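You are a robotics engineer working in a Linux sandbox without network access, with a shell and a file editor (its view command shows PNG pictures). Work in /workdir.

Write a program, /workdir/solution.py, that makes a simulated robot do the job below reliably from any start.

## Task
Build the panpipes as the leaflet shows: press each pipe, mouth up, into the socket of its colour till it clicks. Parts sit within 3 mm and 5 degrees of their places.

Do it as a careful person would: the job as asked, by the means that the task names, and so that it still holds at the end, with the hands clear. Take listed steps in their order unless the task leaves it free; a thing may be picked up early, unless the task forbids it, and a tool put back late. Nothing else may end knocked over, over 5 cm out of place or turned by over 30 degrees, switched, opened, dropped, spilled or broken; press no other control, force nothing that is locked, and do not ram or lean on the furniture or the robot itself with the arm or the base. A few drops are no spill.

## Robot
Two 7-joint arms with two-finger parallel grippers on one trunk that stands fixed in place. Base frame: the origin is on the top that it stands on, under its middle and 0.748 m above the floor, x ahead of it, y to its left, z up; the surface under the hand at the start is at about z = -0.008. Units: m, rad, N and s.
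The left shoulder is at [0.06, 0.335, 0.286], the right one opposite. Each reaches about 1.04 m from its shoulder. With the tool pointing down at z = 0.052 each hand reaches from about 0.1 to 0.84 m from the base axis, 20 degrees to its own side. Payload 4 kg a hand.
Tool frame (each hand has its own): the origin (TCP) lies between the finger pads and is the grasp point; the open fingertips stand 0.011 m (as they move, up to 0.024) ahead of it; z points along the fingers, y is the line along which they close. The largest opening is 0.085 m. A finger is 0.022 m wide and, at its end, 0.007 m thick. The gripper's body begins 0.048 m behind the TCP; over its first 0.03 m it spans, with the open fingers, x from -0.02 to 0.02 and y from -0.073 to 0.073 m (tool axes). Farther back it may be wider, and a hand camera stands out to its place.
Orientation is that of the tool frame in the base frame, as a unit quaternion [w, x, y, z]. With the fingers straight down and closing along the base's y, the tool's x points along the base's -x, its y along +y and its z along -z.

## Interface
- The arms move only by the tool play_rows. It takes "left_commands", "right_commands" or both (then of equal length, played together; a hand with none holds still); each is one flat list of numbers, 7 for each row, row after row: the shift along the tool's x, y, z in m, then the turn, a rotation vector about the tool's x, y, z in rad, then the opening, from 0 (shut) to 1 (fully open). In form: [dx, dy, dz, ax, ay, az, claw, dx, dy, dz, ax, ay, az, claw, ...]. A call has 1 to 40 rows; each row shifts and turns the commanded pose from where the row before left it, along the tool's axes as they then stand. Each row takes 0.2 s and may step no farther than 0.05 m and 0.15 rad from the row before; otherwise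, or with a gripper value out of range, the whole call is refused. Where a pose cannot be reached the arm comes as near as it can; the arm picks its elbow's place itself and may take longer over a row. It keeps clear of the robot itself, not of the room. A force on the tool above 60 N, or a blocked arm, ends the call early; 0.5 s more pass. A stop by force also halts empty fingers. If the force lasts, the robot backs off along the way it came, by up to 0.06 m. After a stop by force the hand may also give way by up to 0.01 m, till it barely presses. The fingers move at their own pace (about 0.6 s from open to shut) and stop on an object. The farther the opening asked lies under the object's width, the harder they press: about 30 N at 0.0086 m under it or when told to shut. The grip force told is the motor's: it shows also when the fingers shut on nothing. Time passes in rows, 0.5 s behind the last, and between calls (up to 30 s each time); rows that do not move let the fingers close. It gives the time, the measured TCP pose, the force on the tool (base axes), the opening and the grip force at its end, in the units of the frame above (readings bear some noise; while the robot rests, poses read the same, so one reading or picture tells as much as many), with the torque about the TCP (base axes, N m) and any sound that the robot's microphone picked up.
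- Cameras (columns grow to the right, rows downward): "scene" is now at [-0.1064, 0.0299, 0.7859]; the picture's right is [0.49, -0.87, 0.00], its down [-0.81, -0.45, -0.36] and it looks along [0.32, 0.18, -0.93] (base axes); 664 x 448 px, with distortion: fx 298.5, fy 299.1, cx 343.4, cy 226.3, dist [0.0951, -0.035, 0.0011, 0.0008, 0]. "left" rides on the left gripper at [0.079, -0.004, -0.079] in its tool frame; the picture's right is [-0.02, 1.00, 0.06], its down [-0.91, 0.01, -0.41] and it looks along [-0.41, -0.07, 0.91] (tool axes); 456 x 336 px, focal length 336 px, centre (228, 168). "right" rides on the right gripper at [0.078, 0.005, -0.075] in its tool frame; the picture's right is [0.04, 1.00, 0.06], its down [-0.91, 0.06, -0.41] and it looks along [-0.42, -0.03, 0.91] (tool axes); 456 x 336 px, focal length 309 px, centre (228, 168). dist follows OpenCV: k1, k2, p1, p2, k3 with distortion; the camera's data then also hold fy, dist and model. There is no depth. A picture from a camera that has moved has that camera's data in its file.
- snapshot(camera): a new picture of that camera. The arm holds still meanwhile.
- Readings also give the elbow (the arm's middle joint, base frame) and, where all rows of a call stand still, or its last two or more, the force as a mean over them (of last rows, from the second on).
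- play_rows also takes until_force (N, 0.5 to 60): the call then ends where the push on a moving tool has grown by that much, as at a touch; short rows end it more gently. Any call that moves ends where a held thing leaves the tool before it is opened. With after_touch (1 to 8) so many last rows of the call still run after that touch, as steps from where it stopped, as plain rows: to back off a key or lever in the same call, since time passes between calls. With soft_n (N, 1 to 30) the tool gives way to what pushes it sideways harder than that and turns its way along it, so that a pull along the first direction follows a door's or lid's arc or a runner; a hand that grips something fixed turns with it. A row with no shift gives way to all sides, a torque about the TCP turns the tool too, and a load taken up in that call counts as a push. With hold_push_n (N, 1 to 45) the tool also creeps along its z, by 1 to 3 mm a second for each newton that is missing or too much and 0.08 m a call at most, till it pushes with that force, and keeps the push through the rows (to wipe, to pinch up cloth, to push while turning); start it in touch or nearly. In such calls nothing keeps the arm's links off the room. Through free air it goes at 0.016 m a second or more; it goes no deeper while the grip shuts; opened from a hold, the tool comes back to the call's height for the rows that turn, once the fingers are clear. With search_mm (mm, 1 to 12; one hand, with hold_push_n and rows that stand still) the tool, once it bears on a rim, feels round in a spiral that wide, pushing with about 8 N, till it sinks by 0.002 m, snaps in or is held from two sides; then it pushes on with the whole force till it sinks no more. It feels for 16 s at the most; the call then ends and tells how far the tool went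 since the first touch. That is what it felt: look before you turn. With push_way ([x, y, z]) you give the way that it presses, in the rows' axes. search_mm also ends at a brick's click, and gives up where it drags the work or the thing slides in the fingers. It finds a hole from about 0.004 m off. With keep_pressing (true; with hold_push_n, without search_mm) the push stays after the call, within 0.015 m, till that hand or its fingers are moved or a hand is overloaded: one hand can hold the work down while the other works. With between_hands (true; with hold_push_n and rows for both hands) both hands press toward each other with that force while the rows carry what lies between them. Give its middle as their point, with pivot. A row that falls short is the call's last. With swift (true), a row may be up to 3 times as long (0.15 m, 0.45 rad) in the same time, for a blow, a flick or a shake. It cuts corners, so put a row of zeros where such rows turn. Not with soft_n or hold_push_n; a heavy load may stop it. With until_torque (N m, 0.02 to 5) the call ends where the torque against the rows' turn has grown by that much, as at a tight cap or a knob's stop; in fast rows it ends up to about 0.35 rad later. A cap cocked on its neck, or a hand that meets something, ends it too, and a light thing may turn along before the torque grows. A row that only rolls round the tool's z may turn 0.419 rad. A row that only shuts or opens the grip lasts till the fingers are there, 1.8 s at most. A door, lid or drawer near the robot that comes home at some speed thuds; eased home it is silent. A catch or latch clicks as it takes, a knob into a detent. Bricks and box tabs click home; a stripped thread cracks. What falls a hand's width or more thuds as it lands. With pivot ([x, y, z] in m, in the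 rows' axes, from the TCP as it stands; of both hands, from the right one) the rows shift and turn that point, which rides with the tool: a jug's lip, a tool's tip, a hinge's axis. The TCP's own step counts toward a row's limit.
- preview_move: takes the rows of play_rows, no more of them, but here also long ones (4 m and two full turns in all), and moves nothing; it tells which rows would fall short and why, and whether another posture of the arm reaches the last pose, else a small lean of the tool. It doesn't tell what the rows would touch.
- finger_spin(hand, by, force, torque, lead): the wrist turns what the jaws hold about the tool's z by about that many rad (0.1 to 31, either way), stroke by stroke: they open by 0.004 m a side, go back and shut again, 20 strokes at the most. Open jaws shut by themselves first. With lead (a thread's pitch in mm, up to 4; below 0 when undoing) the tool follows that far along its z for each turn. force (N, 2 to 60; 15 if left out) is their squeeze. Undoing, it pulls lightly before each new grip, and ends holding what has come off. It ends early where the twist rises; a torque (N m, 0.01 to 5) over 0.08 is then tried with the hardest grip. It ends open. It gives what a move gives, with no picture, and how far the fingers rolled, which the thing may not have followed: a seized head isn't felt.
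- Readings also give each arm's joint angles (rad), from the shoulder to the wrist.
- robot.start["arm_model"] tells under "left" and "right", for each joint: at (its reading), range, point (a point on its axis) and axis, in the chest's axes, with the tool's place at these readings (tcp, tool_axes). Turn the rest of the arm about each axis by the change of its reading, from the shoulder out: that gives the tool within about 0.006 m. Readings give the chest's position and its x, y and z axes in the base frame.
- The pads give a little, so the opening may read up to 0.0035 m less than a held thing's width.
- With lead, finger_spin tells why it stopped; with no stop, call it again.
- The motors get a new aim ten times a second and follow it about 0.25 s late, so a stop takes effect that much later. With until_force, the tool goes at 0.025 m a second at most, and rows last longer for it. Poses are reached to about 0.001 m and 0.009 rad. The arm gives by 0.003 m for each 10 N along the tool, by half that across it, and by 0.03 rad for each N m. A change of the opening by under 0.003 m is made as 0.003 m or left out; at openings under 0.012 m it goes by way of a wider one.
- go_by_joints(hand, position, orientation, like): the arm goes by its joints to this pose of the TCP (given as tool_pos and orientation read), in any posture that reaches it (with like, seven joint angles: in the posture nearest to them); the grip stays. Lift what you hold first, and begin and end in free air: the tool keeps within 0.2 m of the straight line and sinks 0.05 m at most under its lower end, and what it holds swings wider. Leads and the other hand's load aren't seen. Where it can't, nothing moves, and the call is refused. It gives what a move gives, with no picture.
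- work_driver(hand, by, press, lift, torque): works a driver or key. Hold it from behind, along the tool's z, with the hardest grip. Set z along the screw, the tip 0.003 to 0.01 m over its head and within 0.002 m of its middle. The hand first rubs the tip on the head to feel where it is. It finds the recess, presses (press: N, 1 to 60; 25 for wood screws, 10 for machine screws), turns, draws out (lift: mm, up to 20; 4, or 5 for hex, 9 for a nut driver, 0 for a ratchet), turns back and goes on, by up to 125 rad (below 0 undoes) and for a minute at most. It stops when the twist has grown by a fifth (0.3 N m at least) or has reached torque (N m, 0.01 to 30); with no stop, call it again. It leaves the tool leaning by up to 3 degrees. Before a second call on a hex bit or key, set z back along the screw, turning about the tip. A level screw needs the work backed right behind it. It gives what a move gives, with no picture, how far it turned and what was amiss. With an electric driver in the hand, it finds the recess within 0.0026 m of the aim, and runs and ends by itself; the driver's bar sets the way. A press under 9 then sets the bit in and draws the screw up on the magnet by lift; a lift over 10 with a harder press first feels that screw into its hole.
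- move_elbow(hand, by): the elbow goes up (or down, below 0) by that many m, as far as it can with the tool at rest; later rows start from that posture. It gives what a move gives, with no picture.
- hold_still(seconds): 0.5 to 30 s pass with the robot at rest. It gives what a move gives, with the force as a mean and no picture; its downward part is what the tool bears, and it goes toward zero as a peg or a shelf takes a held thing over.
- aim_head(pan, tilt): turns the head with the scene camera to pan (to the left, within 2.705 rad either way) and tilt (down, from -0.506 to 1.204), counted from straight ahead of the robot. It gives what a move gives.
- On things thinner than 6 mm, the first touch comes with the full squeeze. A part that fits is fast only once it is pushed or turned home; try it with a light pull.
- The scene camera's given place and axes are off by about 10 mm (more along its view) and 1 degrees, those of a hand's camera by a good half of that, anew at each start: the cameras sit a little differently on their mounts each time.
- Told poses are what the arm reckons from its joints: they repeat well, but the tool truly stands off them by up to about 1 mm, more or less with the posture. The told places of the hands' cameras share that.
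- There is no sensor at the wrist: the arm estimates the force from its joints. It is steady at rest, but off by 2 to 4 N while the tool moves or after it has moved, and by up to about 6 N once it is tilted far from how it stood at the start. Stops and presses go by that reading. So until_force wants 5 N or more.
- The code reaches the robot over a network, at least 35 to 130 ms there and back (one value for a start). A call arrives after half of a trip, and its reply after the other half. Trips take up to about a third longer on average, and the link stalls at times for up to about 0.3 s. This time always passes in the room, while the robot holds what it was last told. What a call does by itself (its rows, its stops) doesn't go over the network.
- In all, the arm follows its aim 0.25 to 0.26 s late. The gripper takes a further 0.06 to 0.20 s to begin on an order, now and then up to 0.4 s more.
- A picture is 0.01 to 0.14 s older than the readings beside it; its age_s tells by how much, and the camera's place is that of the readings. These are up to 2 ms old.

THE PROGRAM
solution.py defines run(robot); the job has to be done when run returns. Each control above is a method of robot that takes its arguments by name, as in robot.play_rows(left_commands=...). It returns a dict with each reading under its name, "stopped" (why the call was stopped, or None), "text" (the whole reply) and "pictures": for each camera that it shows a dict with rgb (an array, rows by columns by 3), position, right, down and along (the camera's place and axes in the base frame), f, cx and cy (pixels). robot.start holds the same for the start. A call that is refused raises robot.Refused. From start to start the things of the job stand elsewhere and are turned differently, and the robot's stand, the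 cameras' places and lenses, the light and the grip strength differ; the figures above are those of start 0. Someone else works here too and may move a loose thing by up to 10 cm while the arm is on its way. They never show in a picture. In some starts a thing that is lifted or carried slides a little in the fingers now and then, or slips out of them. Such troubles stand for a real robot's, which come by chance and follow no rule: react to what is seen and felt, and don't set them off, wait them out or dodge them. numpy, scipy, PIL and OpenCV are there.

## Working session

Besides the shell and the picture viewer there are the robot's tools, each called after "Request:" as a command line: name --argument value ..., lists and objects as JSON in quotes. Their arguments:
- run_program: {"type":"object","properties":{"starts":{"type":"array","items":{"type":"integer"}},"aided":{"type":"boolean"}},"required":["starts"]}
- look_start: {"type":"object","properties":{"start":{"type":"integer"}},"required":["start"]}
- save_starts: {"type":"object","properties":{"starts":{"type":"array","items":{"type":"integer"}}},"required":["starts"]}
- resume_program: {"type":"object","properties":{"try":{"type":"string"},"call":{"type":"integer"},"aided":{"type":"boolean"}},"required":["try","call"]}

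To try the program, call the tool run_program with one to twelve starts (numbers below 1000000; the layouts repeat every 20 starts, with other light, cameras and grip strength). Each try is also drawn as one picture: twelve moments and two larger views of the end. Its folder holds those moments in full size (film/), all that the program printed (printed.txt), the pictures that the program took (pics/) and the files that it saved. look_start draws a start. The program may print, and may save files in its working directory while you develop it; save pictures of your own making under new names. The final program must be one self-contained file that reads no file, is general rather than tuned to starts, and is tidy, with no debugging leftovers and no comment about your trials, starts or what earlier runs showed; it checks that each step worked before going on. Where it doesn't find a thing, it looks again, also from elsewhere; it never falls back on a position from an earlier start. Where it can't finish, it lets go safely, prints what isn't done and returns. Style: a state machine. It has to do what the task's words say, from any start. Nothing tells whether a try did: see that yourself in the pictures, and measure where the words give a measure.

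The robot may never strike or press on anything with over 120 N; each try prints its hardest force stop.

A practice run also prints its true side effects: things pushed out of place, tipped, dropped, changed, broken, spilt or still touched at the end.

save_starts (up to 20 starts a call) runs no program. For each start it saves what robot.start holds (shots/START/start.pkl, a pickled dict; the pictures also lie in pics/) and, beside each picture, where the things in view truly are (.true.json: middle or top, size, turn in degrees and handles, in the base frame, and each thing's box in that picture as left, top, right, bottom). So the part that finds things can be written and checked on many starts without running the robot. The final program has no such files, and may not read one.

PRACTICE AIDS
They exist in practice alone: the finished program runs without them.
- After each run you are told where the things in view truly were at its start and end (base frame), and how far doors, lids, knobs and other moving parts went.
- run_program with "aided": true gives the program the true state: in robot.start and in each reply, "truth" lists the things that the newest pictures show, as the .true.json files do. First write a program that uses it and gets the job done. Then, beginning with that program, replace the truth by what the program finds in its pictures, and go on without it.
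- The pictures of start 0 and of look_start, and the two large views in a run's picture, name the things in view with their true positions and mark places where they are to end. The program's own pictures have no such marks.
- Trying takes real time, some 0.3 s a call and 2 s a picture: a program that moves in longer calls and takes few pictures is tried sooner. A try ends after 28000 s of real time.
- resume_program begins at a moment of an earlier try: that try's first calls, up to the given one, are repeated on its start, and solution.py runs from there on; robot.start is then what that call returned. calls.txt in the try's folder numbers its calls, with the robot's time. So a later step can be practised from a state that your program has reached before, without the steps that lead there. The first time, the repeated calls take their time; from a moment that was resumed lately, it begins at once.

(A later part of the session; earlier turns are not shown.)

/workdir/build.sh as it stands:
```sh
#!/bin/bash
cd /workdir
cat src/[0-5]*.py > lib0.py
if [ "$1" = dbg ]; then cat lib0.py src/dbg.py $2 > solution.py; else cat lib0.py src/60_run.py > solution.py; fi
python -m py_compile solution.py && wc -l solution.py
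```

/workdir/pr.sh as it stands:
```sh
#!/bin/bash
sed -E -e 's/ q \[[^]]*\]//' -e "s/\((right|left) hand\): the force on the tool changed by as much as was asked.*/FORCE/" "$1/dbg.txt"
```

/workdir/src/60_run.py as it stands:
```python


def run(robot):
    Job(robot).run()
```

```bash
cd /workdir; ls; ls src; cat src/build.sh; wc -l src/*.py; cat src/00_head.py src/10_arm.py
```

```text
__pycache__
build.sh
dump.py
explore_base.py
hand_shape.py
leaf.py
lib0.py
mont.py
ortho.py
pics
pr.sh
replay.py
runs
shots
solution.py
src
start0
t_chart.py
t_plan.py
t_plan2.py
t_rings.py
00_head.py
10_arm.py
20_rings.py
30_chart.py
40_plan.py
50_job.py
60_run.py
dbg.py
x_collect.py
x_phys.py
x_phys2.py
   56 src/00_head.py
  200 src/10_arm.py
  102 src/20_rings.py
  115 src/30_chart.py
  216 src/40_plan.py
  214 src/50_job.py
    4 src/60_run.py
   54 src/dbg.py
   23 src/x_collect.py
   50 src/x_phys.py
   11 src/x_phys2.py
 1045 total
import itertools
from collections import namedtuple

import cv2
import numpy as np
from scipy import ndimage
from scipy.optimize import least_squares
from scipy.spatial.distance import cdist
from scipy.spatial.transform import Rotation

UP = np.array([0.0, 0.0, 1.0])
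HANDS = {"left": 1.0, "right": -1.0}


def unit(v):
    return v / np.linalg.norm(v)


def turn(rotvec):
    return Rotation.from_rotvec(rotvec).as_matrix()


def rotvec(matrix):
    return Rotation.from_matrix(matrix).as_rotvec()


def angle_between(axes, other):
    return np.linalg.norm(rotvec(axes.T @ other))


def moved(pose, by):
    return pose[0] + by, pose[1]


def wrap(angle):
    return (angle + np.pi) % (2 * np.pi) - np.pi


def heading(v):
    return np.arctan2(v[1], v[0])


def level(angle):
    return np.array([np.cos(angle), np.sin(angle), 0.0])


def meeting_point(origins, rays, weights=1.0):
    """The point nearest to a bundle of rays."""
    across = (np.eye(3) - rays[..., :, None] * rays[..., None, :]) * np.asarray(weights)[..., None, None]
    return np.linalg.solve(across.sum(-3), (across @ origins[..., None]).sum(-3))[..., 0]


def tool_axes(side, lean=0.0):
    """Fingers down, the camera on the compass side given; the hand leans toward that side."""
    return turn(UP * side) @ turn([0, lean, 0]) @ np.diag([1.0, -1.0, -1.0])


# ---------------------------------------------------------------- arms

WRIST_BACK = 0.31               # from the TCP back to the wrist joint
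UPPER_ARM, FOREARM = 0.421, 0.314
FULL_OPENING = 0.085
CLEAR_Z = 0.28                  # an empty hand this high passes over the work
FREE_Z = 0.36                   # and this high over all that stands on the top
PARKING = {"left": (0.36, 0.45, 0.45), "right": (0.38, -0.32, 0.45)}     # clear of the work and of the walls


class Trouble(Exception):
    """A step did not work out."""


class Arm:
    """One arm: keeps the commanded pose and turns poses into rows."""

    def __init__(self, robot, hand):
        self.robot, self.hand = robot, hand
        self.model = robot.start["arm_model"][hand]
        self.chest = np.array(robot.start["chest position"])
        self.shoulder = self.chest + np.append(self.model["point"][0][:2], self.model["point"][1][2])
        self.reply = robot.start
        self.opening = FULL_OPENING
        self.clicked = False
        self.aim = position, axes = self.pose
        picture = robot.start["pictures"][hand]
        self.eye, self.gaze = (picture["position"] - position) @ axes, picture["along"] @ axes

    def read(self, name):
        return np.array(self.reply[f"{self.hand}_{name}"], float)

    @property
    def pose(self):
        return self.read("tool_pos"), Rotation.from_quat(np.roll(self.read("orientation"), -1)).as_matrix()

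    def joints_at(self, position, axes):
        """Wrist and elbow for a pose, with the elbow up."""
        wrist = position - WRIST_BACK * axes[:, 2]
        span = np.linalg.norm(wrist - self.shoulder)
        line = (wrist - self.shoulder) / span
        along = np.clip((UPPER_ARM ** 2 - FOREARM ** 2 + span ** 2) / (2 * span), 0, UPPER_ARM)
        elbow = self.shoulder + along * line + np.sqrt(UPPER_ARM ** 2 - along ** 2) * unit(UP - line[2] * line)
        return wrist, elbow

    def twist(self, position, axes):
        """How far the last joint is from the middle of its range, counted about the vertical."""
        wrist, elbow = self.joints_at(position, axes)
        return heading((wrist - elbow) @ axes)

    def slack(self, position, axes):
        """The least angle that the elbow and the wrist have left at a pose."""
        wrist, elbow = self.joints_at(position, axes)
        cosine = (np.sum((wrist - self.shoulder) ** 2) - UPPER_ARM ** 2 - FOREARM ** 2) / (2 * UPPER_ARM * FOREARM)
        fold = np.arccos(np.clip(cosine, -1, 1))
        bend = np.arccos(np.clip(unit(wrist - elbow) @ axes[:, 2], -1, 1))
        limits = np.array(self.model["range"])[:, 1]
        return min(limits[3] - fold, fold - 0.4, limits[5] - bend, bend - 0.2,
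                   limits[6] - abs(self.twist(position, axes)))

    def posture(self, position, axes):
        """Joint angles for a pose, with the elbow up."""
        points, spindles = np.array(self.model["point"]), np.array(self.model["axis"])
        elbow = self.joints_at(position, axes)[1]

        def misses(angles):
            spin, shift = np.eye(3), self.chest
            for joint, change in enumerate(angles - self.model["at"]):
                if joint == 3:
                    elbow_miss = spin @ points[3] + shift - elbow
                step = turn(unit(spindles[joint]) * change)
                spin, shift = spin @ step, shift + spin @ (points[joint] - step @ points[joint])
            tool = spin @ np.array(self.model["tool_axes"]).T
            return np.concatenate([spin @ self.model["tcp"] + shift - position, 0.2 * (tool - axes).ravel(),
                                   0.3 * elbow_miss, 0.03 * angles[[2, 4]]])

        seeds = ([swing, 0.2, 0, 1.6, 0, 1.2, roll] for swing in (-0.8, 0.8) for roll in (-1.5, 1.5))
        return wrap(min((least_squares(misses, seed, max_nfev=25) for seed in seeds), key=lambda fit: fit.cost).x)

    def sight(self, target, side, lean, distance):
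        """The pose from which the hand's camera looks at the target."""
        axes = tool_axes(side, lean)
        return target - axes @ (self.eye + distance * self.gaze), axes

    def rows(self, path, step=0.04, turn_step=0.14):
        position, axes = self.aim
        rows = []
        for next_position, next_axes in path:
            shift, spin = next_position - position, rotvec(axes.T @ next_axes)
            count = int(max(1, np.ceil(np.linalg.norm(shift) / step), np.ceil(np.linalg.norm(spin) / turn_step)))
            for i in range(count):
                local = shift @ axes @ turn(spin * i / count) / count
                rows.append([*local, *spin / count, self.opening / FULL_OPENING])
            position, axes = next_position, next_axes
        return rows

    def commands(self, rows):
        return {f"{self.hand}_commands": [float(value) for row in rows for value in row]}

    def play(self, rows, **options):
        """Plays rows; tells whether all of them ran."""
        for first in range(0, len(rows), 40):
            self.reply = self.robot.play_rows(**self.commands(rows[first:first + 40]), **options)
            self.clicked |= "snap" in self.reply["text"]
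            if self.reply["stopped"]:
                self.aim = self.pose
                if "left the tool" in self.reply["text"]:
                    raise Trouble("the pipe slipped out of the fingers")
                return False
            for row in rows[first:first + 40]:
                self.aim = self.aim[0] + self.aim[1] @ row[:3], self.aim[1] @ turn(row[3:6])
        return True

    def preview(self, path):
        return self.robot.preview_move(**self.commands(self.rows(path, step=0.2, turn_step=0.6)))["text"]

    def reaches(self, path):
        return "fall short" not in self.preview(path)

    def check_arrival(self, position, axes):
        now, now_axes = self.pose
        if self.reply["stopped"] or np.linalg.norm(now - position) > 0.005 or angle_between(now_axes, axes) > 0.04:
            self.aim = self.pose
            raise Trouble(f"the {self.hand} hand did not arrive ({self.reply['stopped'] or 'it fell short'})")
        self.aim = now, axes

    def follow(self, path, **steps):
        """Moves through free air."""
        self.play(self.rows(path, **steps))
        self.check_arrival(*path[-1])

    def shift(self, by, step=0.012):
        self.follow([moved(self.aim, by)], step=step)

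    def rise(self, height):
        if self.aim[0][2] < height - 0.003:
            self.shift(UP * (height - self.aim[0][2]), step=0.03)

    def feel(self, by, force=6.0):
        """Moves slowly till the hand meets something; tells whether it did."""
        start, before = self.aim, self.pose[0]
        if self.play(self.rows([moved(start, by)], step=0.002), until_force=force):
            return False
        self.aim = moved(start, unit(by) * ((self.pose[0] - before) @ unit(by)))
        return True

    def sweep(self, start, end, count=1):
        """A straight path that turns about the vertical the way the last joint allows."""
        bearings = [heading(self.joints_at(*pose)[0] - self.shoulder) for pose in (start, end)]
        wanted = self.twist(*end) - self.twist(*start) + bearings[1] - bearings[0]
        swing = wanted + wrap(heading(end[1][:, 1]) - heading(start[1][:, 1]) - wanted)
        tip = rotvec((turn(UP * swing) @ start[1]).T @ end[1])
        shares = np.linspace(0, 1, max(count, int(abs(swing) / 0.5) + 1) + 1)[1:]
        return [(start[0] + (end[0] - start[0]) * s, turn(UP * swing * s) @ start[1] @ turn(tip * s)) for s in shares]

    def arch(self, start, end, over=CLEAR_Z):
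        """A path up to the height `over`, across, and down."""
        raised = [moved(pose, UP * max(0.0, over - pose[0][2])) for pose in (start, end)]
        return [raised[0]] + self.sweep(*raised) + [end]

    def repose(self, position, axes):
        """Goes by the joints, high over the top, to a pose with the elbow up."""
        self.rise(FREE_Z)
        position = np.append(position[:2], max(position[2], FREE_Z))
        quaternion = np.roll(Rotation.from_matrix(axes).as_quat(), 1)
        try:
            self.reply = self.robot.go_by_joints(hand=self.hand, position=position.tolist(),
                                                 orientation=quaternion.tolist(),
                                                 like=self.posture(position, axes).tolist())
        except self.robot.Refused as refusal:
            raise Trouble(f"the {self.hand} arm finds no way: {refusal}") from refusal
        self.check_arrival(position, axes)

    def travel(self, pose, over=CLEAR_Z):
        """Takes the empty hand to a pose; tells whether the arm reaches it."""
        if HANDS[self.hand] * (self.read("elbow")[1] - self.shoulder[1]) > 0.045:
            self.reply = self.robot.move_elbow(hand=self.hand, by=0.1)
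        path = self.arch(self.aim, pose, over)
        verdict = self.preview(path)
        if "another posture" in verdict:
            try:
                self.repose(*pose)
            except Trouble:
                return False
            path = [pose]
            verdict = self.preview(path)
        if "fall short" in verdict:
            return False
        self.follow(path)
        return True

    def grip(self, opening):
        self.opening = opening
        self.play(self.rows([self.aim]))

    def park(self):
        position = np.array(PARKING[self.hand])
        if np.linalg.norm(self.aim[0] - position) > 0.01:
            self.repose(position, tool_axes(-0.8 * HANDS[self.hand]))cat: src/build.sh: No such file or directory
```

```bash
cd /workdir; cat src/20_rings.py src/30_chart.py
```

```text
# ---------------------------------------------------------------- pictures

Ring = namedtuple("Ring", "view pixel spread support")      # spread: radius for each metre of height


class View:
    """A hand camera's picture and the level, dark, round openings in it."""

    def __init__(self, hand, picture):
        self.hand = hand
        self.rgb = np.asarray(picture["rgb"], np.float32)
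        self.position = np.array(picture["position"], float)
        self.axes = np.array([picture["right"], picture["down"], picture["along"]], float).T
        self.f = picture["f"]
        self.middle = np.array([picture["cx"], picture["cy"]]) - 0.5
        self.grey = self.rgb @ np.array([0.6, 0.35, 0.05], np.float32)

    def camera(self, mount):
        """Place and axes of the camera, corrected by its shift, its turn and its arm's offset."""
        return self.position + self.axes @ mount[:3] + mount[6:], self.axes @ turn(mount[3:6])

    def pixels(self, rays):
        return self.middle + self.f * rays[..., :2] / np.maximum(rays[..., 2:], 1e-6)

    def project(self, points, mount):
        position, axes = self.camera(mount)
        return self.pixels((points - position) @ axes)

    def ray(self, pixel, mount):
        return unit(self.camera(mount)[1] @ np.append((pixel - self.middle) / self.f, 1.0))

    def sample(self, pixels, image=None):
        image = self.grey if image is None else image
        pixels = np.asarray(pixels, np.float32)
        return cv2.remap(image, pixels[..., 0], pixels[..., 1], cv2.INTER_CUBIC,
                         borderMode=cv2.BORDER_REPLICATE)

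    def inside(self, pixels, margin=1):
        rows, columns = self.grey.shape
        return np.all((pixels > margin) & (pixels < np.array([columns, rows]) - 1 - margin), axis=-1)

    def plan_pixels(self, plan):
        """Pixels of points in the plan: the picture as if taken straight down, where level
        circles are true circles."""
        rays = np.concatenate([plan, np.full(plan.shape[:-1] + (1,), -self.f)], axis=-1)
        return self.pixels(rays @ self.axes)

    def find_rings(self):
        rows, columns = self.grey.shape
        corners = np.array([self.ray(np.array(c), np.zeros(9))
                            for c in itertools.product((0, columns), (0, rows))])
        corners = self.f * np.clip(corners[:, :2] / np.maximum(-corners[:, 2:], 0.05), -1.1, 1.1)
        low, high = corners.min(0), corners.max(0)
        plan = np.dstack(np.meshgrid(np.arange(low[0], high[0]), np.arange(low[1], high[1])))
        pixels = self.plan_pixels(plan)
        image = np.log(np.maximum(cv2.GaussianBlur(self.sample(pixels), (0, 0), 1.0), 0) + 6)
        gx, gy = (cv2.Sobel(image, cv2.CV_32F, *d) / 8 for d in ((1, 0), (0, 1)))
        weight = (self.inside(pixels) / (np.hypot(gx, gy) + 0.03)).astype(np.float32)
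        radii = 3.6 * 1.11 ** np.arange(20)
        scores = []
        for radius in radii:
            x, y = np.meshgrid(*[np.arange(-int(radius + 3), int(radius + 3) + 1)] * 2)
            r = np.hypot(x, y) + 1e-9
            ring = np.exp(-0.5 * ((r - radius) / 0.7) ** 2)
            ring /= ring.sum() * r
            scores.append(cv2.filter2D(gx * weight, -1, ring * x) + cv2.filter2D(gy * weight, -1, ring * y))
        best, which = np.max(scores, axis=0), np.argmax(scores, axis=0)
        peaks = np.argwhere((best > 0.42) & (best == cv2.dilate(best, np.ones((9, 9)))))
        rings = sorted(filter(None, [self.fit_ring(plan[i, j], radii[which[i, j]]) for i, j in peaks]),
                       key=lambda ring: -ring.support)
        return [ring for i, ring in enumerate(rings)
                if all(np.linalg.norm(ring.pixel - better.pixel) > 5 for better in rings[:i])]

    def fit_ring(self, centre, radius):
        angles = np.linspace(0, 2 * np.pi, 48, endpoint=False)
        spokes = np.stack([np.cos(angles), np.sin(angles)], axis=1)
        steps = np.arange(-2.5, 2.6, 0.25)
        design = np.column_stack([spokes, np.ones(len(spokes))])
        for _ in range(3):
            pixels = self.plan_pixels(centre + spokes[:, None] * (radius + steps)[None, :, None])
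            profile = np.sqrt(np.maximum(self.sample(pixels), 0) + 4)
            slope = ndimage.gaussian_filter(profile, (0.8, 2.5), (0, 1), mode=("wrap", "nearest"))
            crest = np.maximum(slope - 0.7 * slope.max(1, keepdims=True), 0) + 1e-9
            edge = crest @ steps / crest.sum(1)
            strength = slope.max(1) * self.inside(pixels).all(1)
            strength = np.clip(strength / max(np.median(strength), 1e-3), 0, 1)
            weight = strength
            for _ in range(6):
                fit = np.linalg.lstsq(design * weight[:, None], edge * weight, rcond=None)[0]
                miss = edge - design @ fit
                weight = strength / np.sqrt(1 + (miss / 0.35) ** 4)
            centre, radius = centre + fit[:2], radius + fit[2]
        support = np.mean((np.abs(miss) < 0.35 + 0.02 * radius) & (strength > 0.25))
        if support < 0.7 or radius < 3.4:
            return None
        hole, rim = (np.median(self.sample(self.plan_pixels(centre + spokes[None] * r), self.rgb)[0], axis=0)
                     for r in (0.6 * radius, 1.12 * radius + 0.6))
        if rim[0] < 1.35 * hole[0] + 3:
            return None
        return Ring(self, self.plan_pixels(centre), radius / self.f, support)



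class Mark:
    """A level round opening in the room, a pipe's mouth or a socket, and the rings that show it."""

    def __init__(self, at, radius, rings):
        self.at, self.radius, self.rings = at, radius, rings


class Chart:
    """The marks seen so far, fitted together with the errors of both cameras' mounts."""

    def __init__(self):
        self.mounts = {hand: np.zeros(9) for hand in HANDS}
        self.doubt = {hand: 0.02 for hand in HANDS}
        self.covariance = np.diag(np.tile(np.repeat([0.005, 0.008, 0.0006], 3), 2) ** 2)
        self.clear()

    def clear(self):
        """Forgets the marks, but not what they told about the mounts."""
        self.rings, self.marks = [], []
        self.prior = np.concatenate(list(self.mounts.values())), np.linalg.cholesky(np.linalg.inv(self.covariance))

    def rays(self, rings):
        origins = [ring.view.camera(self.mounts[ring.view.hand])[0] for ring in rings]
        rays = [ring.view.ray(ring.pixel, self.mounts[ring.view.hand]) for ring in rings]
        return np.reshape(origins, (-1, 3)), np.reshape(rays, (-1, 3)), np.array([ring.spread for ring in rings])

    def misses(self, points, radii, rings, size_play=0.17):
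        """For each opening and ring: how far the ring's ray passes the opening, if their sizes agree."""
        origins, rays, spreads = self.rays(rings)
        offsets = points[:, None] - origins
        sizes = -offsets[..., 2] * spreads / radii[:, None]
        return np.where(abs(sizes - 1) < size_play, np.linalg.norm(np.cross(offsets, rays), axis=2), 1.0)

    def crossings(self, hands):
        """Pairs of one hand's rings that may show the same opening, with its place and radius."""
        origins, rays, spreads = self.rays(self.rings)
        clean = np.array([ring.support > 0.8 for ring in self.rings])
        pairs = np.argwhere(np.triu((hands[:, None] == hands) & (rays @ rays.T < 0.985) & np.outer(clean, clean)))
        points = meeting_point(origins[pairs], rays[pairs])
        offsets = points[:, None] - origins[pairs]
        radii = -offsets[..., 2] * spreads[pairs]
        sound = ((np.linalg.norm(np.cross(offsets, rays[pairs]), axis=2).max(1) < 0.002)
                 & (points[:, 2] > 0.01) & (points[:, 2] < 0.25)
                 & (radii.min(1) > 0.0035) & (radii.max(1) < np.minimum(0.014, 1.15 * radii.min(1))))
        return pairs[sound], points[sound], radii[sound].mean(1)

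    def gather(self):
        """Shares out the rings: the crossing that most free rings agree on takes them first."""
        hands = np.array([ring.view.hand for ring in self.rings])
        doubts = np.array([self.doubt[hand] for hand in hands])
        pairs, points, radii = self.crossings(hands)
        seeds = pairs[:, 0]
        misses = self.misses(points, radii, self.rings)
        votes = np.maximum(0, 1 - misses / 0.003) * (hands[seeds, None] == hands)
        owners, possible = np.full(len(hands), -1), np.ones(len(pairs), bool)
        while possible.any():
            best = np.argmax(possible * (votes @ (owners < 0)))
            owners[(votes[best] > 0) & (owners < 0)] = best
            room = np.where(hands[seeds] == hands[seeds[best]], 0.013, max(0.013, doubts.max()))
            possible &= np.linalg.norm((points - points[best])[:, :2], axis=1) > room
            possible &= (misses[best][pairs] > 0.006).all(1)

        # rings that are off by no more than a mount's error join wherever only one pairing is possible
        chosen = np.unique(owners[owners >= 0])
        near = misses[chosen] < np.maximum(doubts[seeds[chosen], None], doubts)
        together = np.array([[one.view is other.view for one in self.rings] for other in self.rings], int)
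        for mark, ring in np.argwhere(near & (near @ together == 1) & (near.sum(0) == 1) & (owners < 0)):
            owners[ring] = chosen[mark]
        self.marks = [Mark(points[i], radii[i], list(itertools.compress(self.rings, owners == i))) for i in chosen]

    def adjust(self):
        """Bundle adjustment of the marks and the mounts."""
        which, rings = zip(*[(i, ring) for i, mark in enumerate(self.marks) for ring in mark.rings])
        hands = [list(HANDS).index(ring.view.hand) for ring in rings]
        positions, axes = np.array([ring.view.position for ring in rings]), np.array([ring.view.axes for ring in rings])
        seen = np.array([(ring.pixel - ring.view.middle) / ring.view.f for ring in rings])
        weights = np.array([[ring.view.f / (0.3 + 3 * (1 - ring.support))] for ring in rings])

        def misses(x):
            mounts, points = x[:18].reshape(2, 9), x[18:].reshape(-1, 3)[list(which)]
            rays = np.einsum("ni,nij->nj", points - positions - mounts[hands, 6:], axes) - mounts[hands, :3]
            rays = np.einsum("ni,nij->nj", rays, turn(mounts[:, 3:6])[hands])
            miss = ((rays[:, :2] / rays[:, 2:] - seen) * weights).ravel()
            return np.append(miss / (1 + (miss / 2) ** 2) ** 0.25, (x[:18] - self.prior[0]) @ self.prior[1])

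        fit = least_squares(misses, np.concatenate([*self.mounts.values(), *[mark.at for mark in self.marks]]),
                            x_scale=0.005, max_nfev=30)
        self.covariance = np.linalg.pinv(fit.jac.T @ fit.jac)[:18, :18]
        aim_error = np.array([[1, 0, 0, 0, 0.25, 0], [0, 1, 0, -0.25, 0, 0], [0, 0, 0.4, 0, 0, 0.1]])
        for i, hand in enumerate(HANDS):
            self.mounts[hand] = fit.x[9 * i:9 * i + 9]
            block = self.covariance[9 * i:9 * i + 6, 9 * i:9 * i + 6]
            self.doubt[hand] = min(0.02, 0.003 + 3 * np.sqrt(np.trace(aim_error @ block @ aim_error.T)))
        for mark, at in zip(self.marks, fit.x[18:].reshape(-1, 3)):
            origins, _, spreads = self.rays(mark.rings)
            mark.at, mark.radius = at, np.median(spreads * (origins[:, 2] - at[2]))

    def add(self, view):
        self.rings += view.find_rings()
        for _ in range(2 if self.rings else 0):
            self.gather()
            if self.marks:
                self.adjust()

    def locate(self, mark, rings):
        """The mark as it stands with these new rings added, or None if they do not show it near its place."""
        misses = self.misses(mark.at[None], np.array([mark.radius]), rings, 0.35)[0]
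        new = list(itertools.compress(rings, misses < 0.005))
        origins, rays, _ = self.rays(mark.rings + new)
        if not new or (rays @ rays.T).min() > 0.985:
            return None
        at = meeting_point(origins, rays, 1 / np.sum((origins - mark.at) ** 2, axis=1))
        return Mark(at, mark.radius, mark.rings + new) if np.linalg.norm(at - mark.at) < 0.008 else None
```

```bash
cd /workdir; cat src/40_plan.py
```

```text
# ---------------------------------------------------------------- room for the hand

FINGERTIP = 0.023               # from the TCP to the tips of nearly shut fingers
SPARE_OPENING = 0.014           # the fingers' play around an upright pipe
WIDE_OPENING = 0.022            # and around a fallen one


def hand_boxes(opening):
    """The hand as boxes in tool axes (low corner, high corner), mirrored in y."""
    gap = opening * 500
    return 0.001 * np.array([
        [[-11, gap, -14], [11, gap + 9, 23]],           # pad
        [[-19, gap, -48], [19, gap + 20, -14]],         # knuckle
        [[-9, gap, -40], [9, gap + 36, -16]],           # links
        [[-9, 30, -84], [9, 70, -40]],
        [[-22, 0, -70], [22, 36, -48]],                 # body
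        [[-30, 0, -100], [30, 26, -70]],
        [[-20, 0, -100], [20, 42, -70]],
        [[-37, 0, -360], [37, 19, -100]],               # wrist
        [[-30, 0, -360], [30, 30, -100]],
        [[-19, 0, -360], [19, 37, -100]],
        [[-57, 0, -122], [-28, 16, -80]],               # plug
        [[30, 0, -128], [100, 20, -92]],                # camera and its bracket
        [[60, 0, -115], [108, 22, -66]],
        [[30, 0, -166], [80, 48, -138]]])


def hand_corners(pose, opening):
    boxes = hand_boxes(opening)
    local = np.concatenate([np.column_stack([boxes[:, i, 0], sign * boxes[:, 1, 1], boxes[:, k, 2]])
                            for i, sign, k in itertools.product((0, 1), (-1, 1), (0, 1))])
    return pose[0] + local @ pose[1].T


def column(foot, top, radius):
    """A rod as a chain of balls (x, y, z, radius)."""
    inset = radius * 0.5 * unit(top - foot)
    centres = np.linspace(foot + inset, top - inset, int(1.3 * np.linalg.norm(top - foot) / radius) + 2)
    return np.column_stack([centres, np.full(len(centres), radius)])


def post(top, radius):
    return column(top * [1, 1, 0], top, radius)


def block(top, along, half_length, half_width):
    """An upright block as a bundle of posts."""
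    across = np.cross(UP, along)
    steps = [np.linspace(0.006 - half, half - 0.006, int(half / 0.006) + 1) for half in (half_length, half_width)]
    return np.vstack([post(top + a * along + b * across - UP * 0.003, 0.007) for a, b in itertools.product(*steps)])


def clearance(pose, opening, balls):
    """The gap between the hand and the balls, counted up to 0.03 m."""
    boxes = hand_boxes(opening)
    local = (balls[:, :3] - pose[0]) @ pose[1]
    local[:, 1] = abs(local[:, 1])
    near = np.all(local < boxes[:, 1].max(0) + 0.03 + balls[:, 3:], axis=1) & (local[:, 0] > -0.15)
    gaps = np.maximum(0, np.maximum(boxes[:, 0] - local[near, None], local[near, None] - boxes[:, 1]))
    return (np.linalg.norm(gaps, axis=2).min(1) - balls[near, 3]).min(initial=0.03)


def pinch(point, side, lean, reach):
    """The pose in which the fingertips reach this far past the point."""
    axes = tool_axes(side, lean)
    return point - axes[:, 2] * (FINGERTIP - reach), axes


def grasp_pose(mouth, side, lean):
    """The pads take an upright pipe's upper end; leaning, they reach less far, to spare its neighbour."""
    return pinch(mouth - UP * 0.018, side, lean, np.interp(abs(lean), [0, 0.3], [0.012, 0.007]))


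def shortfall(value, wanted):
    return max(0.0, 1 - value / wanted) ** 2


def cheapest(offers, count):
    return sorted((offer for offer in offers if offer[0] < np.inf), key=lambda offer: offer[0])[:count]


# ---------------------------------------------------------------- the work

COLOURS = ("purple", "blue", "teal", "green", "yellow", "orange", "red")    # the leaflet's order
LONG_TO_SHORT = 1.8             # the longest pipe against the shortest
SOCKET_DEPTH = 0.122            # against the longest pipe
SOCKET_PLAY = 0.0009

Way = namedtuple("Way", "cost arm take put ends")      # ends: where the mouth and the tip will be


class Pipe:
    def __init__(self, colour, mouth, socket, length, depth):
        self.colour, self.mouth, self.socket = colour, mouth, socket
        self.length, self.depth, self.radius = length, depth, socket.radius - SOCKET_PLAY
        self.slot = mouth.at                                    # the mouth's place in the rack
        self.home = socket.at + UP * (length - depth)           # and in the shoe
        self.axis = UP
        self.seated = False
        self.setbacks = 0

    @property
    def ends(self):
        return np.array([self.mouth.at, self.mouth.at - self.axis * self.length])

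    def place(self, ends):
        self.mouth, self.axis = Mark(ends[0], self.mouth.radius, []), unit(ends[0] - ends[1])


def find_sockets(marks):
    """The most marks that nearly touch each other in a straight, falling row; the highest first."""
    marks = sorted(marks, key=lambda mark: -mark.at[2])
    rows = []
    for high, low in itertools.combinations(marks, 2):
        span = low.at - high.at
        offsets = np.array([mark.at for mark in marks]) - high.at
        shares = offsets[:, :2] @ span[:2] / (span[:2] @ span[:2])
        on_line = np.all(abs(offsets - np.outer(np.clip(shares, 0, 1), span)) < [0.003, 0.003, 0.012], axis=1)
        steps = np.diff(shares[on_line]) * np.linalg.norm(span[:2])
        if np.all((steps > 0) & (steps < 0.03)):
            rows.append(list(itertools.compress(marks, on_line)))
    return max(rows, key=len, default=[])


def pair_up(marks):
    """The pipes with their sockets: the longer a pipe, the lower its socket, so that the mouths end level."""
    sockets = find_sockets(marks)
    mouths = [mark for mark in marks if mark not in sockets]
    if len(sockets) != len(COLOURS) or len(mouths) < len(COLOURS):
        return []
    sums = np.add.outer([socket.at[2] for socket in sockets], [mouth.at[2] for mouth in mouths])
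    misses = min((abs(sums - total) for total in sums.ravel()), key=lambda miss: miss.min(1).max())
    if misses.min(1).max() > 0.003:
        return []
    drops = np.array([sockets[0].at[2] - socket.at[2] for socket in sockets])
    lengths = drops + drops[-1] / (LONG_TO_SHORT - 1)
    return [Pipe(colour, mouths[which], socket, length, SOCKET_DEPTH * lengths[-1])
            for colour, which, socket, length in zip(COLOURS, misses.argmin(1), sockets, lengths)]


class Bench:
    """The racks, the shoe and the pipes as they stand, and the ways for a hand among them."""

    def __init__(self, pipes, arms):
        self.pipes, self.arms = pipes, arms
        high, low = pipes[0].socket.at, pipes[-1].socket.at
        self.row = level(heading(high - low))
        self.front = np.cross(UP, self.row) * np.sign(-self.row[1])
        foot = np.mean([pipe.slot[2] - pipe.length for pipe in pipes])
        self.top, self.rack_top = foot - 0.012, foot + 0.036
        self.clearing = np.append((high + low)[:2] / 2, self.top) + 0.09 * self.front
        self.fixtures = np.vstack(
            [block(np.append(pipe.slot[:2], self.rack_top), self.front, 0.026, 0.018) for pipe in pipes]
            + [block(pipe.socket.at, self.row, 0.013, 0.014) for pipe in pipes]
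            + [block(pipe.socket.at - UP * 0.016, self.row, 0.020, 0.022) for pipe in pipes]
            + [post(np.array([-0.01, 0, 0.2]), 0.055), post(np.array([-0.03, 0, 0.8]), 0.04)]      # the trunk
            + [post(arm.shoulder + UP * 0.03, 0.055) for arm in arms])
        self.compass = np.array([level(angle) for angle in np.arange(0, 2 * np.pi, 0.26)]).T
        self.extent = (np.array([np.zeros(3), self.clearing] + [pipe.slot for pipe in pipes]) @ self.compass).max(0)

    def obstacles(self, pipe):
        return np.vstack([self.fixtures] + [post(other.mouth.at, other.radius)
                                            for other in self.pipes if other is not pipe])

    def cost(self, arm, pose, opening, balls, room):
        """How awkward a pose is: near a joint's end, near things, or out where unknown things may stand."""
        slack = arm.slack(*pose)
        if slack < 0.06:
            return np.inf
        corners, gap = hand_corners(pose, opening), clearance(pose, opening, balls)
        if gap < 0.25 * room or corners[:, 2].min() < self.top:
            return np.inf
        overhang = np.max(corners[corners[:, 2] < 0.3] @ self.compass - self.extent, initial=0.0)
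        return (3 * shortfall(gap, room) + 2 * shortfall(slack, 0.2) + 0.1 * arm.twist(*pose) ** 2
                + 40 * max(0.0, overhang - 0.06) + 3 * max(0.0, -HANDS[arm.hand] * pose[0][1] - 0.12))

    def ways_home(self, pipe):
        """Ways to take an upright pipe and to press it home with the same hold."""
        balls, width, ways = self.obstacles(pipe), 2 * pipe.radius, []
        ends = np.array([pipe.home, pipe.home - UP * pipe.length])
        for arm, lean in itertools.product(self.arms, np.radians(np.arange(-37.5, 38, 7.5))):
            takes = [grasp_pose(pipe.mouth.at, side, lean) for side in np.radians(np.arange(0, 360, 10))]
            puts = [grasp_pose(pipe.home, heading(self.row) + side, lean) for side in (0, np.pi)]
            takes = cheapest([(self.cost(arm, pose, width + SPARE_OPENING, balls, 0.015), pose) for pose in takes], 1)
            puts = cheapest([(self.cost(arm, pose, width, balls, 0.004), pose) for pose in puts], 2)
            ways += [Way(cost + more + 2 * abs(lean), arm, take, put, ends)
                     for (cost, take), (more, put) in itertools.product(takes, puts)]
        return cheapest(ways, 12)

    def ways_to_push(self, pipe):
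        """Poses with the shut fingers' tips on the mouth of a pipe that stands in its socket."""
        balls = self.obstacles(pipe)
        poses = [pinch(pipe.home + UP * 0.008 - self.row * 0.001, heading(self.row) + side, 0.0, 0.0)
                 for side in np.arange(4) * np.pi / 2]
        return cheapest([(self.cost(arm, pose, 0.0, balls, 0.004) + 0.2 * (i % 2 == 0), arm, pose)
                         for arm in self.arms for i, pose in enumerate(poses)], 4)

    def routes(self, arm, pipe, hold, start, end):
        """Clear paths for a held pipe, the lowest first. They come up to the shoe from its front."""
        balls = self.obstacles(pipe)
        lane = moved(end, self.front * max(0.0, (self.clearing - end[0]) @ self.front - 0.025))

        def raised(pose, floor):
            return moved(pose, UP * max(0.0, floor - (pose[0] + hold @ pose[1].T)[:, 2].min()))

        def is_clear(pose):
            rod = column(*(pose[0] + hold @ pose[1].T), pipe.radius)[:, :3]
            return (min((cdist(rod, balls[:, :3]) - balls[:, 3]).min(), rod[:, 2].min() - self.top) > pipe.radius + 0.004
                    and clearance(pose, 2 * pipe.radius, balls) > 0.008)

        for floor in np.arange(self.rack_top + 0.018, 0.26, 0.03):
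            first, last = raised(start, floor), raised(lane, floor)
            if all(map(is_clear, arm.sweep(first, last, 30) + arm.sweep(last, raised(end, floor), 3)[:-1])):
                yield [first] + arm.sweep(first, last) + [raised(end, floor), end]
```

```bash
cd /workdir; cat src/50_job.py src/60_run.py src/dbg.py; cat src/pr.sh
```

```text
# ---------------------------------------------------------------- the job

HARDEST_PUSH = 50.0
ARM_GIVE = np.array([0.00015, 0.00015, 0.0004])     # m for each N along the tool's axes
MOST_SETBACKS = 6                                   # for one pipe

# Rounds of looking, mirrored for the right hand: the place looked at (x, y), the camera's side and the lean.
SURVEYS = (((0.35, 0.30, -1.57, 0), (0.21, 0.30, -1.57, 0), (0.17, 0.15, -1.57, 0), (0.33, 0.14, -1.57, 0),
            (0.23, -0.02, -1.57, 0), (0.33, 0.22, -1.57, -0.4), (0.22, 0.20, -1.3, -0.4)),
           ((0.40, 0.33, -1.2, 0), (0.26, 0.33, -1.2, 0), (0.13, 0.19, -1.2, 0), (0.26, 0.19, -1.2, 0),
            (0.40, 0.18, -1.2, 0), (0.28, 0.04, -1.2, 0), (0.15, 0.04, -1.2, 0)),
           ((0.36, 0.30, -0.3, 0), (0.20, 0.28, -0.3, 0.2), (0.10, 0.20, -0.3, 0.2), (0.24, 0.16, -0.3, 0),
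            (0.36, 0.14, -0.3, 0), (0.26, 0.0, -0.3, 0), (0.14, 0.0, -0.3, 0)))
# Looks at the shoe from all round, which also tell how the camera sits: the wrist's twist and the lean.
ROUND_THE_SHOE = ((0, -0.2), (-1.1, -0.6), (-2.2, 0), (-1, 0.1), (0.9, 0), (1.3, -0.35), (2.3, -0.1))


class Job:
    """The state machine: each state does one step, checks it and returns the next state."""

    def __init__(self, robot):
        self.robot = robot
        self.arms = [Arm(robot, hand) for hand in HANDS]
        self.chart = Chart()
        self.stations = []          # the arm, pose and picture of each look at the untouched work
        self.bench = self.arm = self.pipe = self.way = None
        self.hold = None            # the held pipe's mouth and tip in tool axes

    def run(self):
        state = self.survey
        while state:
            try:
                state = state()
            except (Trouble, self.robot.Refused) as trouble:
                print(f"{state.__name__}: {trouble}")
                if state == self.finish:
                    return
                state = self.recover if self.pipe else self.finish

    # ---- helpers

    def use(self, arm):
        """Only one arm is over the work at a time."""
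        for other in self.arms:
            if other is not arm:
                other.park()
        self.arm = arm

    def snapshot(self):
        hand = self.arm.hand
        return View(hand, self.robot.snapshot(camera=hand)["pictures"][hand])

    def look(self, target, side, lean, distance):
        """Adds a picture of the target to the chart, if the arm gets there."""
        position, axes = self.arm.sight(target, side, lean, distance)
        pose = np.append(position[:2], max(position[2], 0.25)), axes
        if self.arm.slack(*pose) > 0.05 and self.arm.travel(pose, 0.25):
            self.stations.append((self.arm, pose, self.snapshot()))
            self.chart.add(self.stations[-1][2])

    def held_ends(self):
        position, axes = self.arm.pose
        return position + self.hold @ axes.T

    def holds_pipe(self):
        return self.arm.opening == 0 and abs(self.arm.read("grip_width") - 2 * self.pipe.radius) < 0.004

    def route(self, hold, start, end, lead=()):
        """The lowest path for the held pipe that the arm can follow, or None."""
        routes = self.bench.routes(self.arm, self.pipe, hold, start, end)
        return next((route for route in routes if self.arm.reaches([*lead, *route])), None)

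    def set_tip(self, target):
        """Brings the held pipe's tip to the target, going by the measured pose."""
        for _ in range(3):
            miss = target - self.held_ends()[1]
            if np.linalg.norm(miss[:2]) < 0.0005 and abs(miss[2]) < 0.002:
                break
            self.arm.shift(miss)

    def push(self, lowest):
        """Pushes straight down, ever harder, till the pipe clicks or the TCP sinks too far; then eases off."""
        arm = self.arm
        start, touch, rest = arm.aim, arm.pose[0], arm.read("force")
        give = start[1] @ (ARM_GIVE * (UP @ start[1]))
        for more in [10.0] + [5.0] * 24:
            if arm.clicked or arm.read("force")[2] > HARDEST_PUSH or arm.pose[0][2] < lowest:
                break
            aside = ((arm.read("force") - rest) * ARM_GIVE[0] + 0.4 * (touch - arm.pose[0])) * [1, 1, 0]
            if not arm.play(arm.rows([moved(arm.aim, aside - give * more)], step=0.003)):
                return
        arm.play(arm.rows([moved(start, arm.pose[0] - touch)], step=0.005))

    def let_go(self, spare=SPARE_OPENING):
        self.arm.grip(2 * self.pipe.radius + spare)
        self.hold = None
        self.arm.shift(UP * 0.05)

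    # ---- states

    def survey(self):
        for arm in self.arms:
            arm.park()
        for looks in SURVEYS:
            for arm in self.arms:
                self.use(arm)
                out = HANDS[arm.hand]
                for x, y, side, lean in looks:
                    self.look(np.array([x, out * y, 0.12]), out * side, lean, 0.33)
                for twist, lean in ROUND_THE_SHOE:
                    sockets = (find_sockets(self.chart.marks)
                               or [mark for mark in self.chart.marks if mark.radius > 0.008 and mark.at[2] < 0.14])
                    if sockets:
                        shoe = np.append(np.median([socket.at[:2] for socket in sockets], axis=0), 0.09)
                        self.look(shoe, heading(shoe - arm.shoulder) + out * twist, lean, 0.25)
            pipes = pair_up(self.chart.marks)
            if pipes and max(self.chart.doubt.values()) < 0.005:
                self.bench = Bench(pipes, self.arms)
                return self.choose
            print("survey: looking again")
        raise Trouble("not all pipes and sockets were found")

    def choose(self):
        self.pipe = next((pipe for pipe in self.bench.pipes if not pipe.seated), None)
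        for arm in self.arms:
            arm.clicked = False
        return self.approach if self.pipe else self.finish

    def approach(self):
        pipe = self.pipe
        for way in self.bench.ways_home(pipe):
            self.use(way.arm)
            self.arm.opening = 2 * pipe.radius + SPARE_OPENING
            hold = (pipe.ends - way.take[0]) @ way.take[1]
            if (self.arm.travel(moved(way.take, UP * 0.05))
                    and self.route(hold, way.take, moved(way.put, UP * (pipe.depth + 0.02)), [way.take])):
                mouth = self.chart.locate(pipe.mouth, self.snapshot().find_rings())
                if not mouth:
                    raise Trouble(f"the {pipe.colour} pipe is not seen in its place")
                self.way = way._replace(take=moved(way.take, mouth.at - pipe.mouth.at))
                pipe.mouth = mouth
                return self.grasp
        raise Trouble(f"no hand gets at the {pipe.colour} pipe")

    def grasp(self):
        arm, pipe = self.arm, self.pipe
        arm.follow([moved(self.way.take, UP * 0.038)], step=0.01)
        if arm.feel(self.way.take[0] - arm.pose[0], 8):
            raise Trouble("the fingers met something on their way down")
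        arm.grip(0)
        if not self.holds_pipe():
            raise Trouble(f"the fingers missed the {pipe.colour} pipe")
        position, axes = arm.pose
        self.hold = (pipe.ends - position) @ axes * [1, 0, 1]
        return self.carry

    def carry(self):
        arm, pipe, axes = self.arm, self.pipe, self.way.put[1]
        route = self.route(self.hold, arm.aim, (pipe.socket.at + UP * 0.02 - axes @ self.hold[1], axes))
        if not route:
            raise Trouble(f"there is no way to carry the {pipe.colour} pipe")
        arm.follow(route, step=0.014, turn_step=0.12)
        if not self.holds_pipe():
            raise Trouble("the pipe slipped out of the fingers")
        return self.insert

    def insert(self):
        arm, pipe = self.arm, self.pipe
        for offset in [np.zeros(3)] + [0.0025 * level(heading(self.bench.row) + i * np.pi / 3) for i in (0, 3, 1, 4, 2, 5)]:
            self.set_tip(pipe.socket.at + offset + UP * 0.008)
            start = arm.aim
            arm.feel(-UP * (pipe.depth + 0.02))
            if self.held_ends()[1, 2] < pipe.socket.at[2] - 0.4 * pipe.depth:
                return self.press
            arm.follow([start], step=0.005)
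        raise Trouble(f"the {pipe.colour} pipe does not find its socket")

    def press(self):
        arm, pipe = self.arm, self.pipe
        self.push(arm.pose[0][2] - (self.held_ends()[0, 2] - pipe.home[2]) - 0.003)
        self.let_go()
        pipe.place(self.way.ends)
        pipe.seated = arm.clicked
        return self.choose if pipe.seated else self.thumb

    def thumb(self):
        """Where the pads slide before the click, the shut fingers push on the mouth."""
        pipe = self.pipe
        for _, arm, pose in self.bench.ways_to_push(pipe):
            self.use(arm)
            if arm.travel(moved(pose, UP * 0.02)):
                arm.grip(0)
                arm.follow([pose], step=0.01)
                if not arm.feel(pose[0] - UP * 0.018 - arm.pose[0]):
                    raise Trouble(f"the {pipe.colour} pipe is not felt in its socket")
                self.push(arm.pose[0][2] - 0.005)
                arm.shift(UP * 0.03)
                pipe.seated = arm.clicked
                if pipe.seated:
                    return self.choose
        raise Trouble(f"the {pipe.colour} pipe does not click")

    def recover(self):
        self.pipe = None
        return self.finish

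    def finish(self):
        done = [pipe.colour for pipe in self.bench.pipes if pipe.seated] if self.bench else []
        left = [colour for colour in COLOURS if colour not in done]
        print("Not pressed home: " + ", ".join(left) if left else "All pipes have clicked home.")
        for arm in sorted(self.arms, key=lambda arm: arm is not self.arm):
            arm.park()


def run(robot):
    Job(robot).run()


import pickle, time, traceback
np.set_printoptions(suppress=True,linewidth=200)
class Tap:
    """Debug wrapper that logs every call."""
    def __init__(s, robot):
        s.robot=robot; s.start=robot.start; s.Refused=robot.Refused; s.log=[('start',{},robot.start)]; s.n=0; s.truth={}
        s.out=open('dbg.txt','w'); s.note(robot.start)
    def p(s,*a): print(*a,file=s.out,flush=True)
    def note(s,r):
        for t in r.get('truth',[]) or []: s.truth[t['name']]=t
    def __getattr__(s,name):
        f=getattr(s.robot,name)
        def g(**k):
            s.n+=1
            try: r=f(**k)
            except s.Refused as e:
                s.p(' #',s.n,name,'REFUSED',e); raise
            s.log.append((name,k,r)); s.note(r)
            h=k.get('hand') or ('left' if 'left_commands' in k else 'right')
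            opt={a:b for a,b in k.items() if 'commands' not in a and a not in('hand','position','orientation','like')}
            if name=='preview_move':
                if 'fall short' in r['text']: s.p(' #',s.n,'preview',r['text'][:200])
            elif name=='snapshot': s.p(' #',s.n,'snap',k['camera'])
            else:
                extra=[l[:150] for l in r['text'].split('\n') if not l.startswith(('left_','right_','time_s','chest','head pan','left joints allow','right joints allow'))]
                s.p(' #',s.n,'%.1f'%r['time_s'],name[:4],h[0],r[h+'_tool_pos'],'F',r[h+'_force'],'T',r[h+'_ft_torque'],'w',r[h+'_grip_width'],r[h+'_grasp_force'],'el %.3f'%r[h+'_elbow'][1],'q',np.round(r[h+'_joint angles'],2).tolist(),opt or '',extra or '')
            return r
        return g
    def save(s): pickle.dump(s.log,open('log.pkl','wb'))

def spy(job,tap,name):
    f=getattr(job,name)
    def g(*a,**k):
        tap.p('==',name,job.pipe.colour if job.pipe else '')
        r=f(*a,**k)
        if tap.truth and job.pipe and name in TRUTH_AFTER:
            tap.snapshot(camera=job.arm.hand); t=tap.truth[job.pipe.colour+' banded pipe']; p,R=job.arm.pose
            tap.p('TRUTH',name,job.pipe.colour,t['centre'],'tilt',t['tilt'],t['foot_top_z'],'in hand',((t['centre']-p)@R*1e3).round(1),
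                  '' if job.hold is None else 'believed %s'%(job.hold.mean(0)*1e3).round(1),'len %.1f/%.1f'%(job.pipe.length*1e3,t['size'][2]*1e3),'home',job.pipe.home.round(4))
        return r
    g.__name__=name
    setattr(job,name,g)
TRUTH_AFTER=('grasp','carry','press','thumb')
def run(robot):
    tap=Tap(robot)
    try:
        job=Job(tap)
        for n in [n for n in 'survey choose approach grasp carry insert press thumb recover search pick_up put_down inspect finish'.split() if hasattr(job,n)]: spy(job,tap,n)
        job.run()
    finally:
        tap.save()
        E=np.array([[r['left_elbow'][1],r['right_elbow'][1]] for _,_,r in tap.log if 'left_elbow' in r]); print('elbows',E[:,0].max(),E[:,1].min(),'calls',tap.n)cat: src/pr.sh: No such file or directory
```

```bash
cd /workdir; cat build.sh pr.sh replay.py mont.py; ls runs; for d in runs/012*; do echo $d; cat $d/printed.txt; done
```

```text
#!/bin/bash
cd /workdir
cat src/[0-5]*.py > lib0.py
if [ "$1" = dbg ]; then cat lib0.py src/dbg.py $2 > solution.py; else cat lib0.py src/60_run.py > solution.py; fi
python -m py_compile solution.py && wc -l solution.py
#!/bin/bash
sed -E -e 's/ q \[[^]]*\]//' -e "s/\((right|left) hand\): the force on the tool changed by as much as was asked.*/FORCE/" "$1/dbg.txt"
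"""Replays a logged run through its own solution.py (replies from the log)."""
import pickle,sys,importlib.util,numpy as np
class Done(BaseException): pass
class Fake:
    class Refused(Exception): pass
    def __init__(s,log,hook=None): s.log=log; s.start=log[0][2]; s.n=0; s.hook=hook
    def __getattr__(s,name):
        def g(**k):
            s.n+=1
            if s.n>=len(s.log): raise Done
            assert s.log[s.n][0]==name,(s.n,name,s.log[s.n][0])
            return s.log[s.n][2]
        return g
def module(d):
    sp=importlib.util.spec_from_file_location('sol',d+'/solution.py'); m=importlib.util.module_from_spec(sp); sp.loader.exec_module(m); return m
import sys,cv2,numpy as np
# usage: mont.py out cols scale files...
out,cols,sc=sys.argv[1],int(sys.argv[2]),float(sys.argv[3])
ims=[cv2.imread(f) for f in sys.argv[4:]]
ims=[cv2.resize(i,None,fx=sc,fy=sc,interpolation=cv2.INTER_CUBIC) for i in ims]
h=max(i.shape[0] for i in ims);w=max(i.shape[1] for i in ims)
rows=-(-len(ims)//cols)
M=np.zeros((h*rows,w*cols,3),np.uint8)
for k,(i,f) in enumerate(zip(ims,sys.argv[4:])):
    cv2.putText(i,f.split('/')[-1],(5,15),0,0.5,(0,255,255),1)
    M[k//cols*h:k//cols*h+i.shape[0],k%cols*w:k%cols*w+i.shape[1]]=i
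cv2.imwrite(out,M)
002_start1
004_start1
006_start1
007_start0
007_start1
007_start12
007_start3
007_start33
008_start1
009_start1
010_start0
010_start1
010_start2
011_start10
011_start11
011_start12
011_start13
011_start2
011_start3
011_start4
011_start5
011_start6
011_start7
011_start8
011_start9
012_start10
012_start13
012_start5
012_start7
012_start8
012_start9
runs/012_start10
approach: the purple pipe is not seen in its place
Not pressed home: purple, blue, teal, green, yellow, orange, red
elbows 0.3392 -0.3862 calls 95
runs/012_start13
approach: the teal pipe is not seen in its place
Not pressed home: teal, green, yellow, orange, red
finish: the right hand did not arrive (it fell short)
elbows 0.366 -0.38 calls 150
runs/012_start5
approach: the purple pipe is not seen in its place
Not pressed home: purple, blue, teal, green, yellow, orange, red
elbows 0.3791 -0.3919 calls 96
runs/012_start7
carry: the pipe slipped out of the fingers
Not pressed home: orange, red
elbows 0.4521 -0.364 calls 246
runs/012_start8
approach: the purple pipe is not seen in its place
Not pressed home: purple, blue, teal, green, yellow, orange, red
elbows 0.3789 -0.38 calls 97
runs/012_start9
approach: the purple pipe is not seen in its place
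Not pressed home: purple, blue, teal, green, yellow, orange, red
elbows 0.3739 -0.384 calls 95
```

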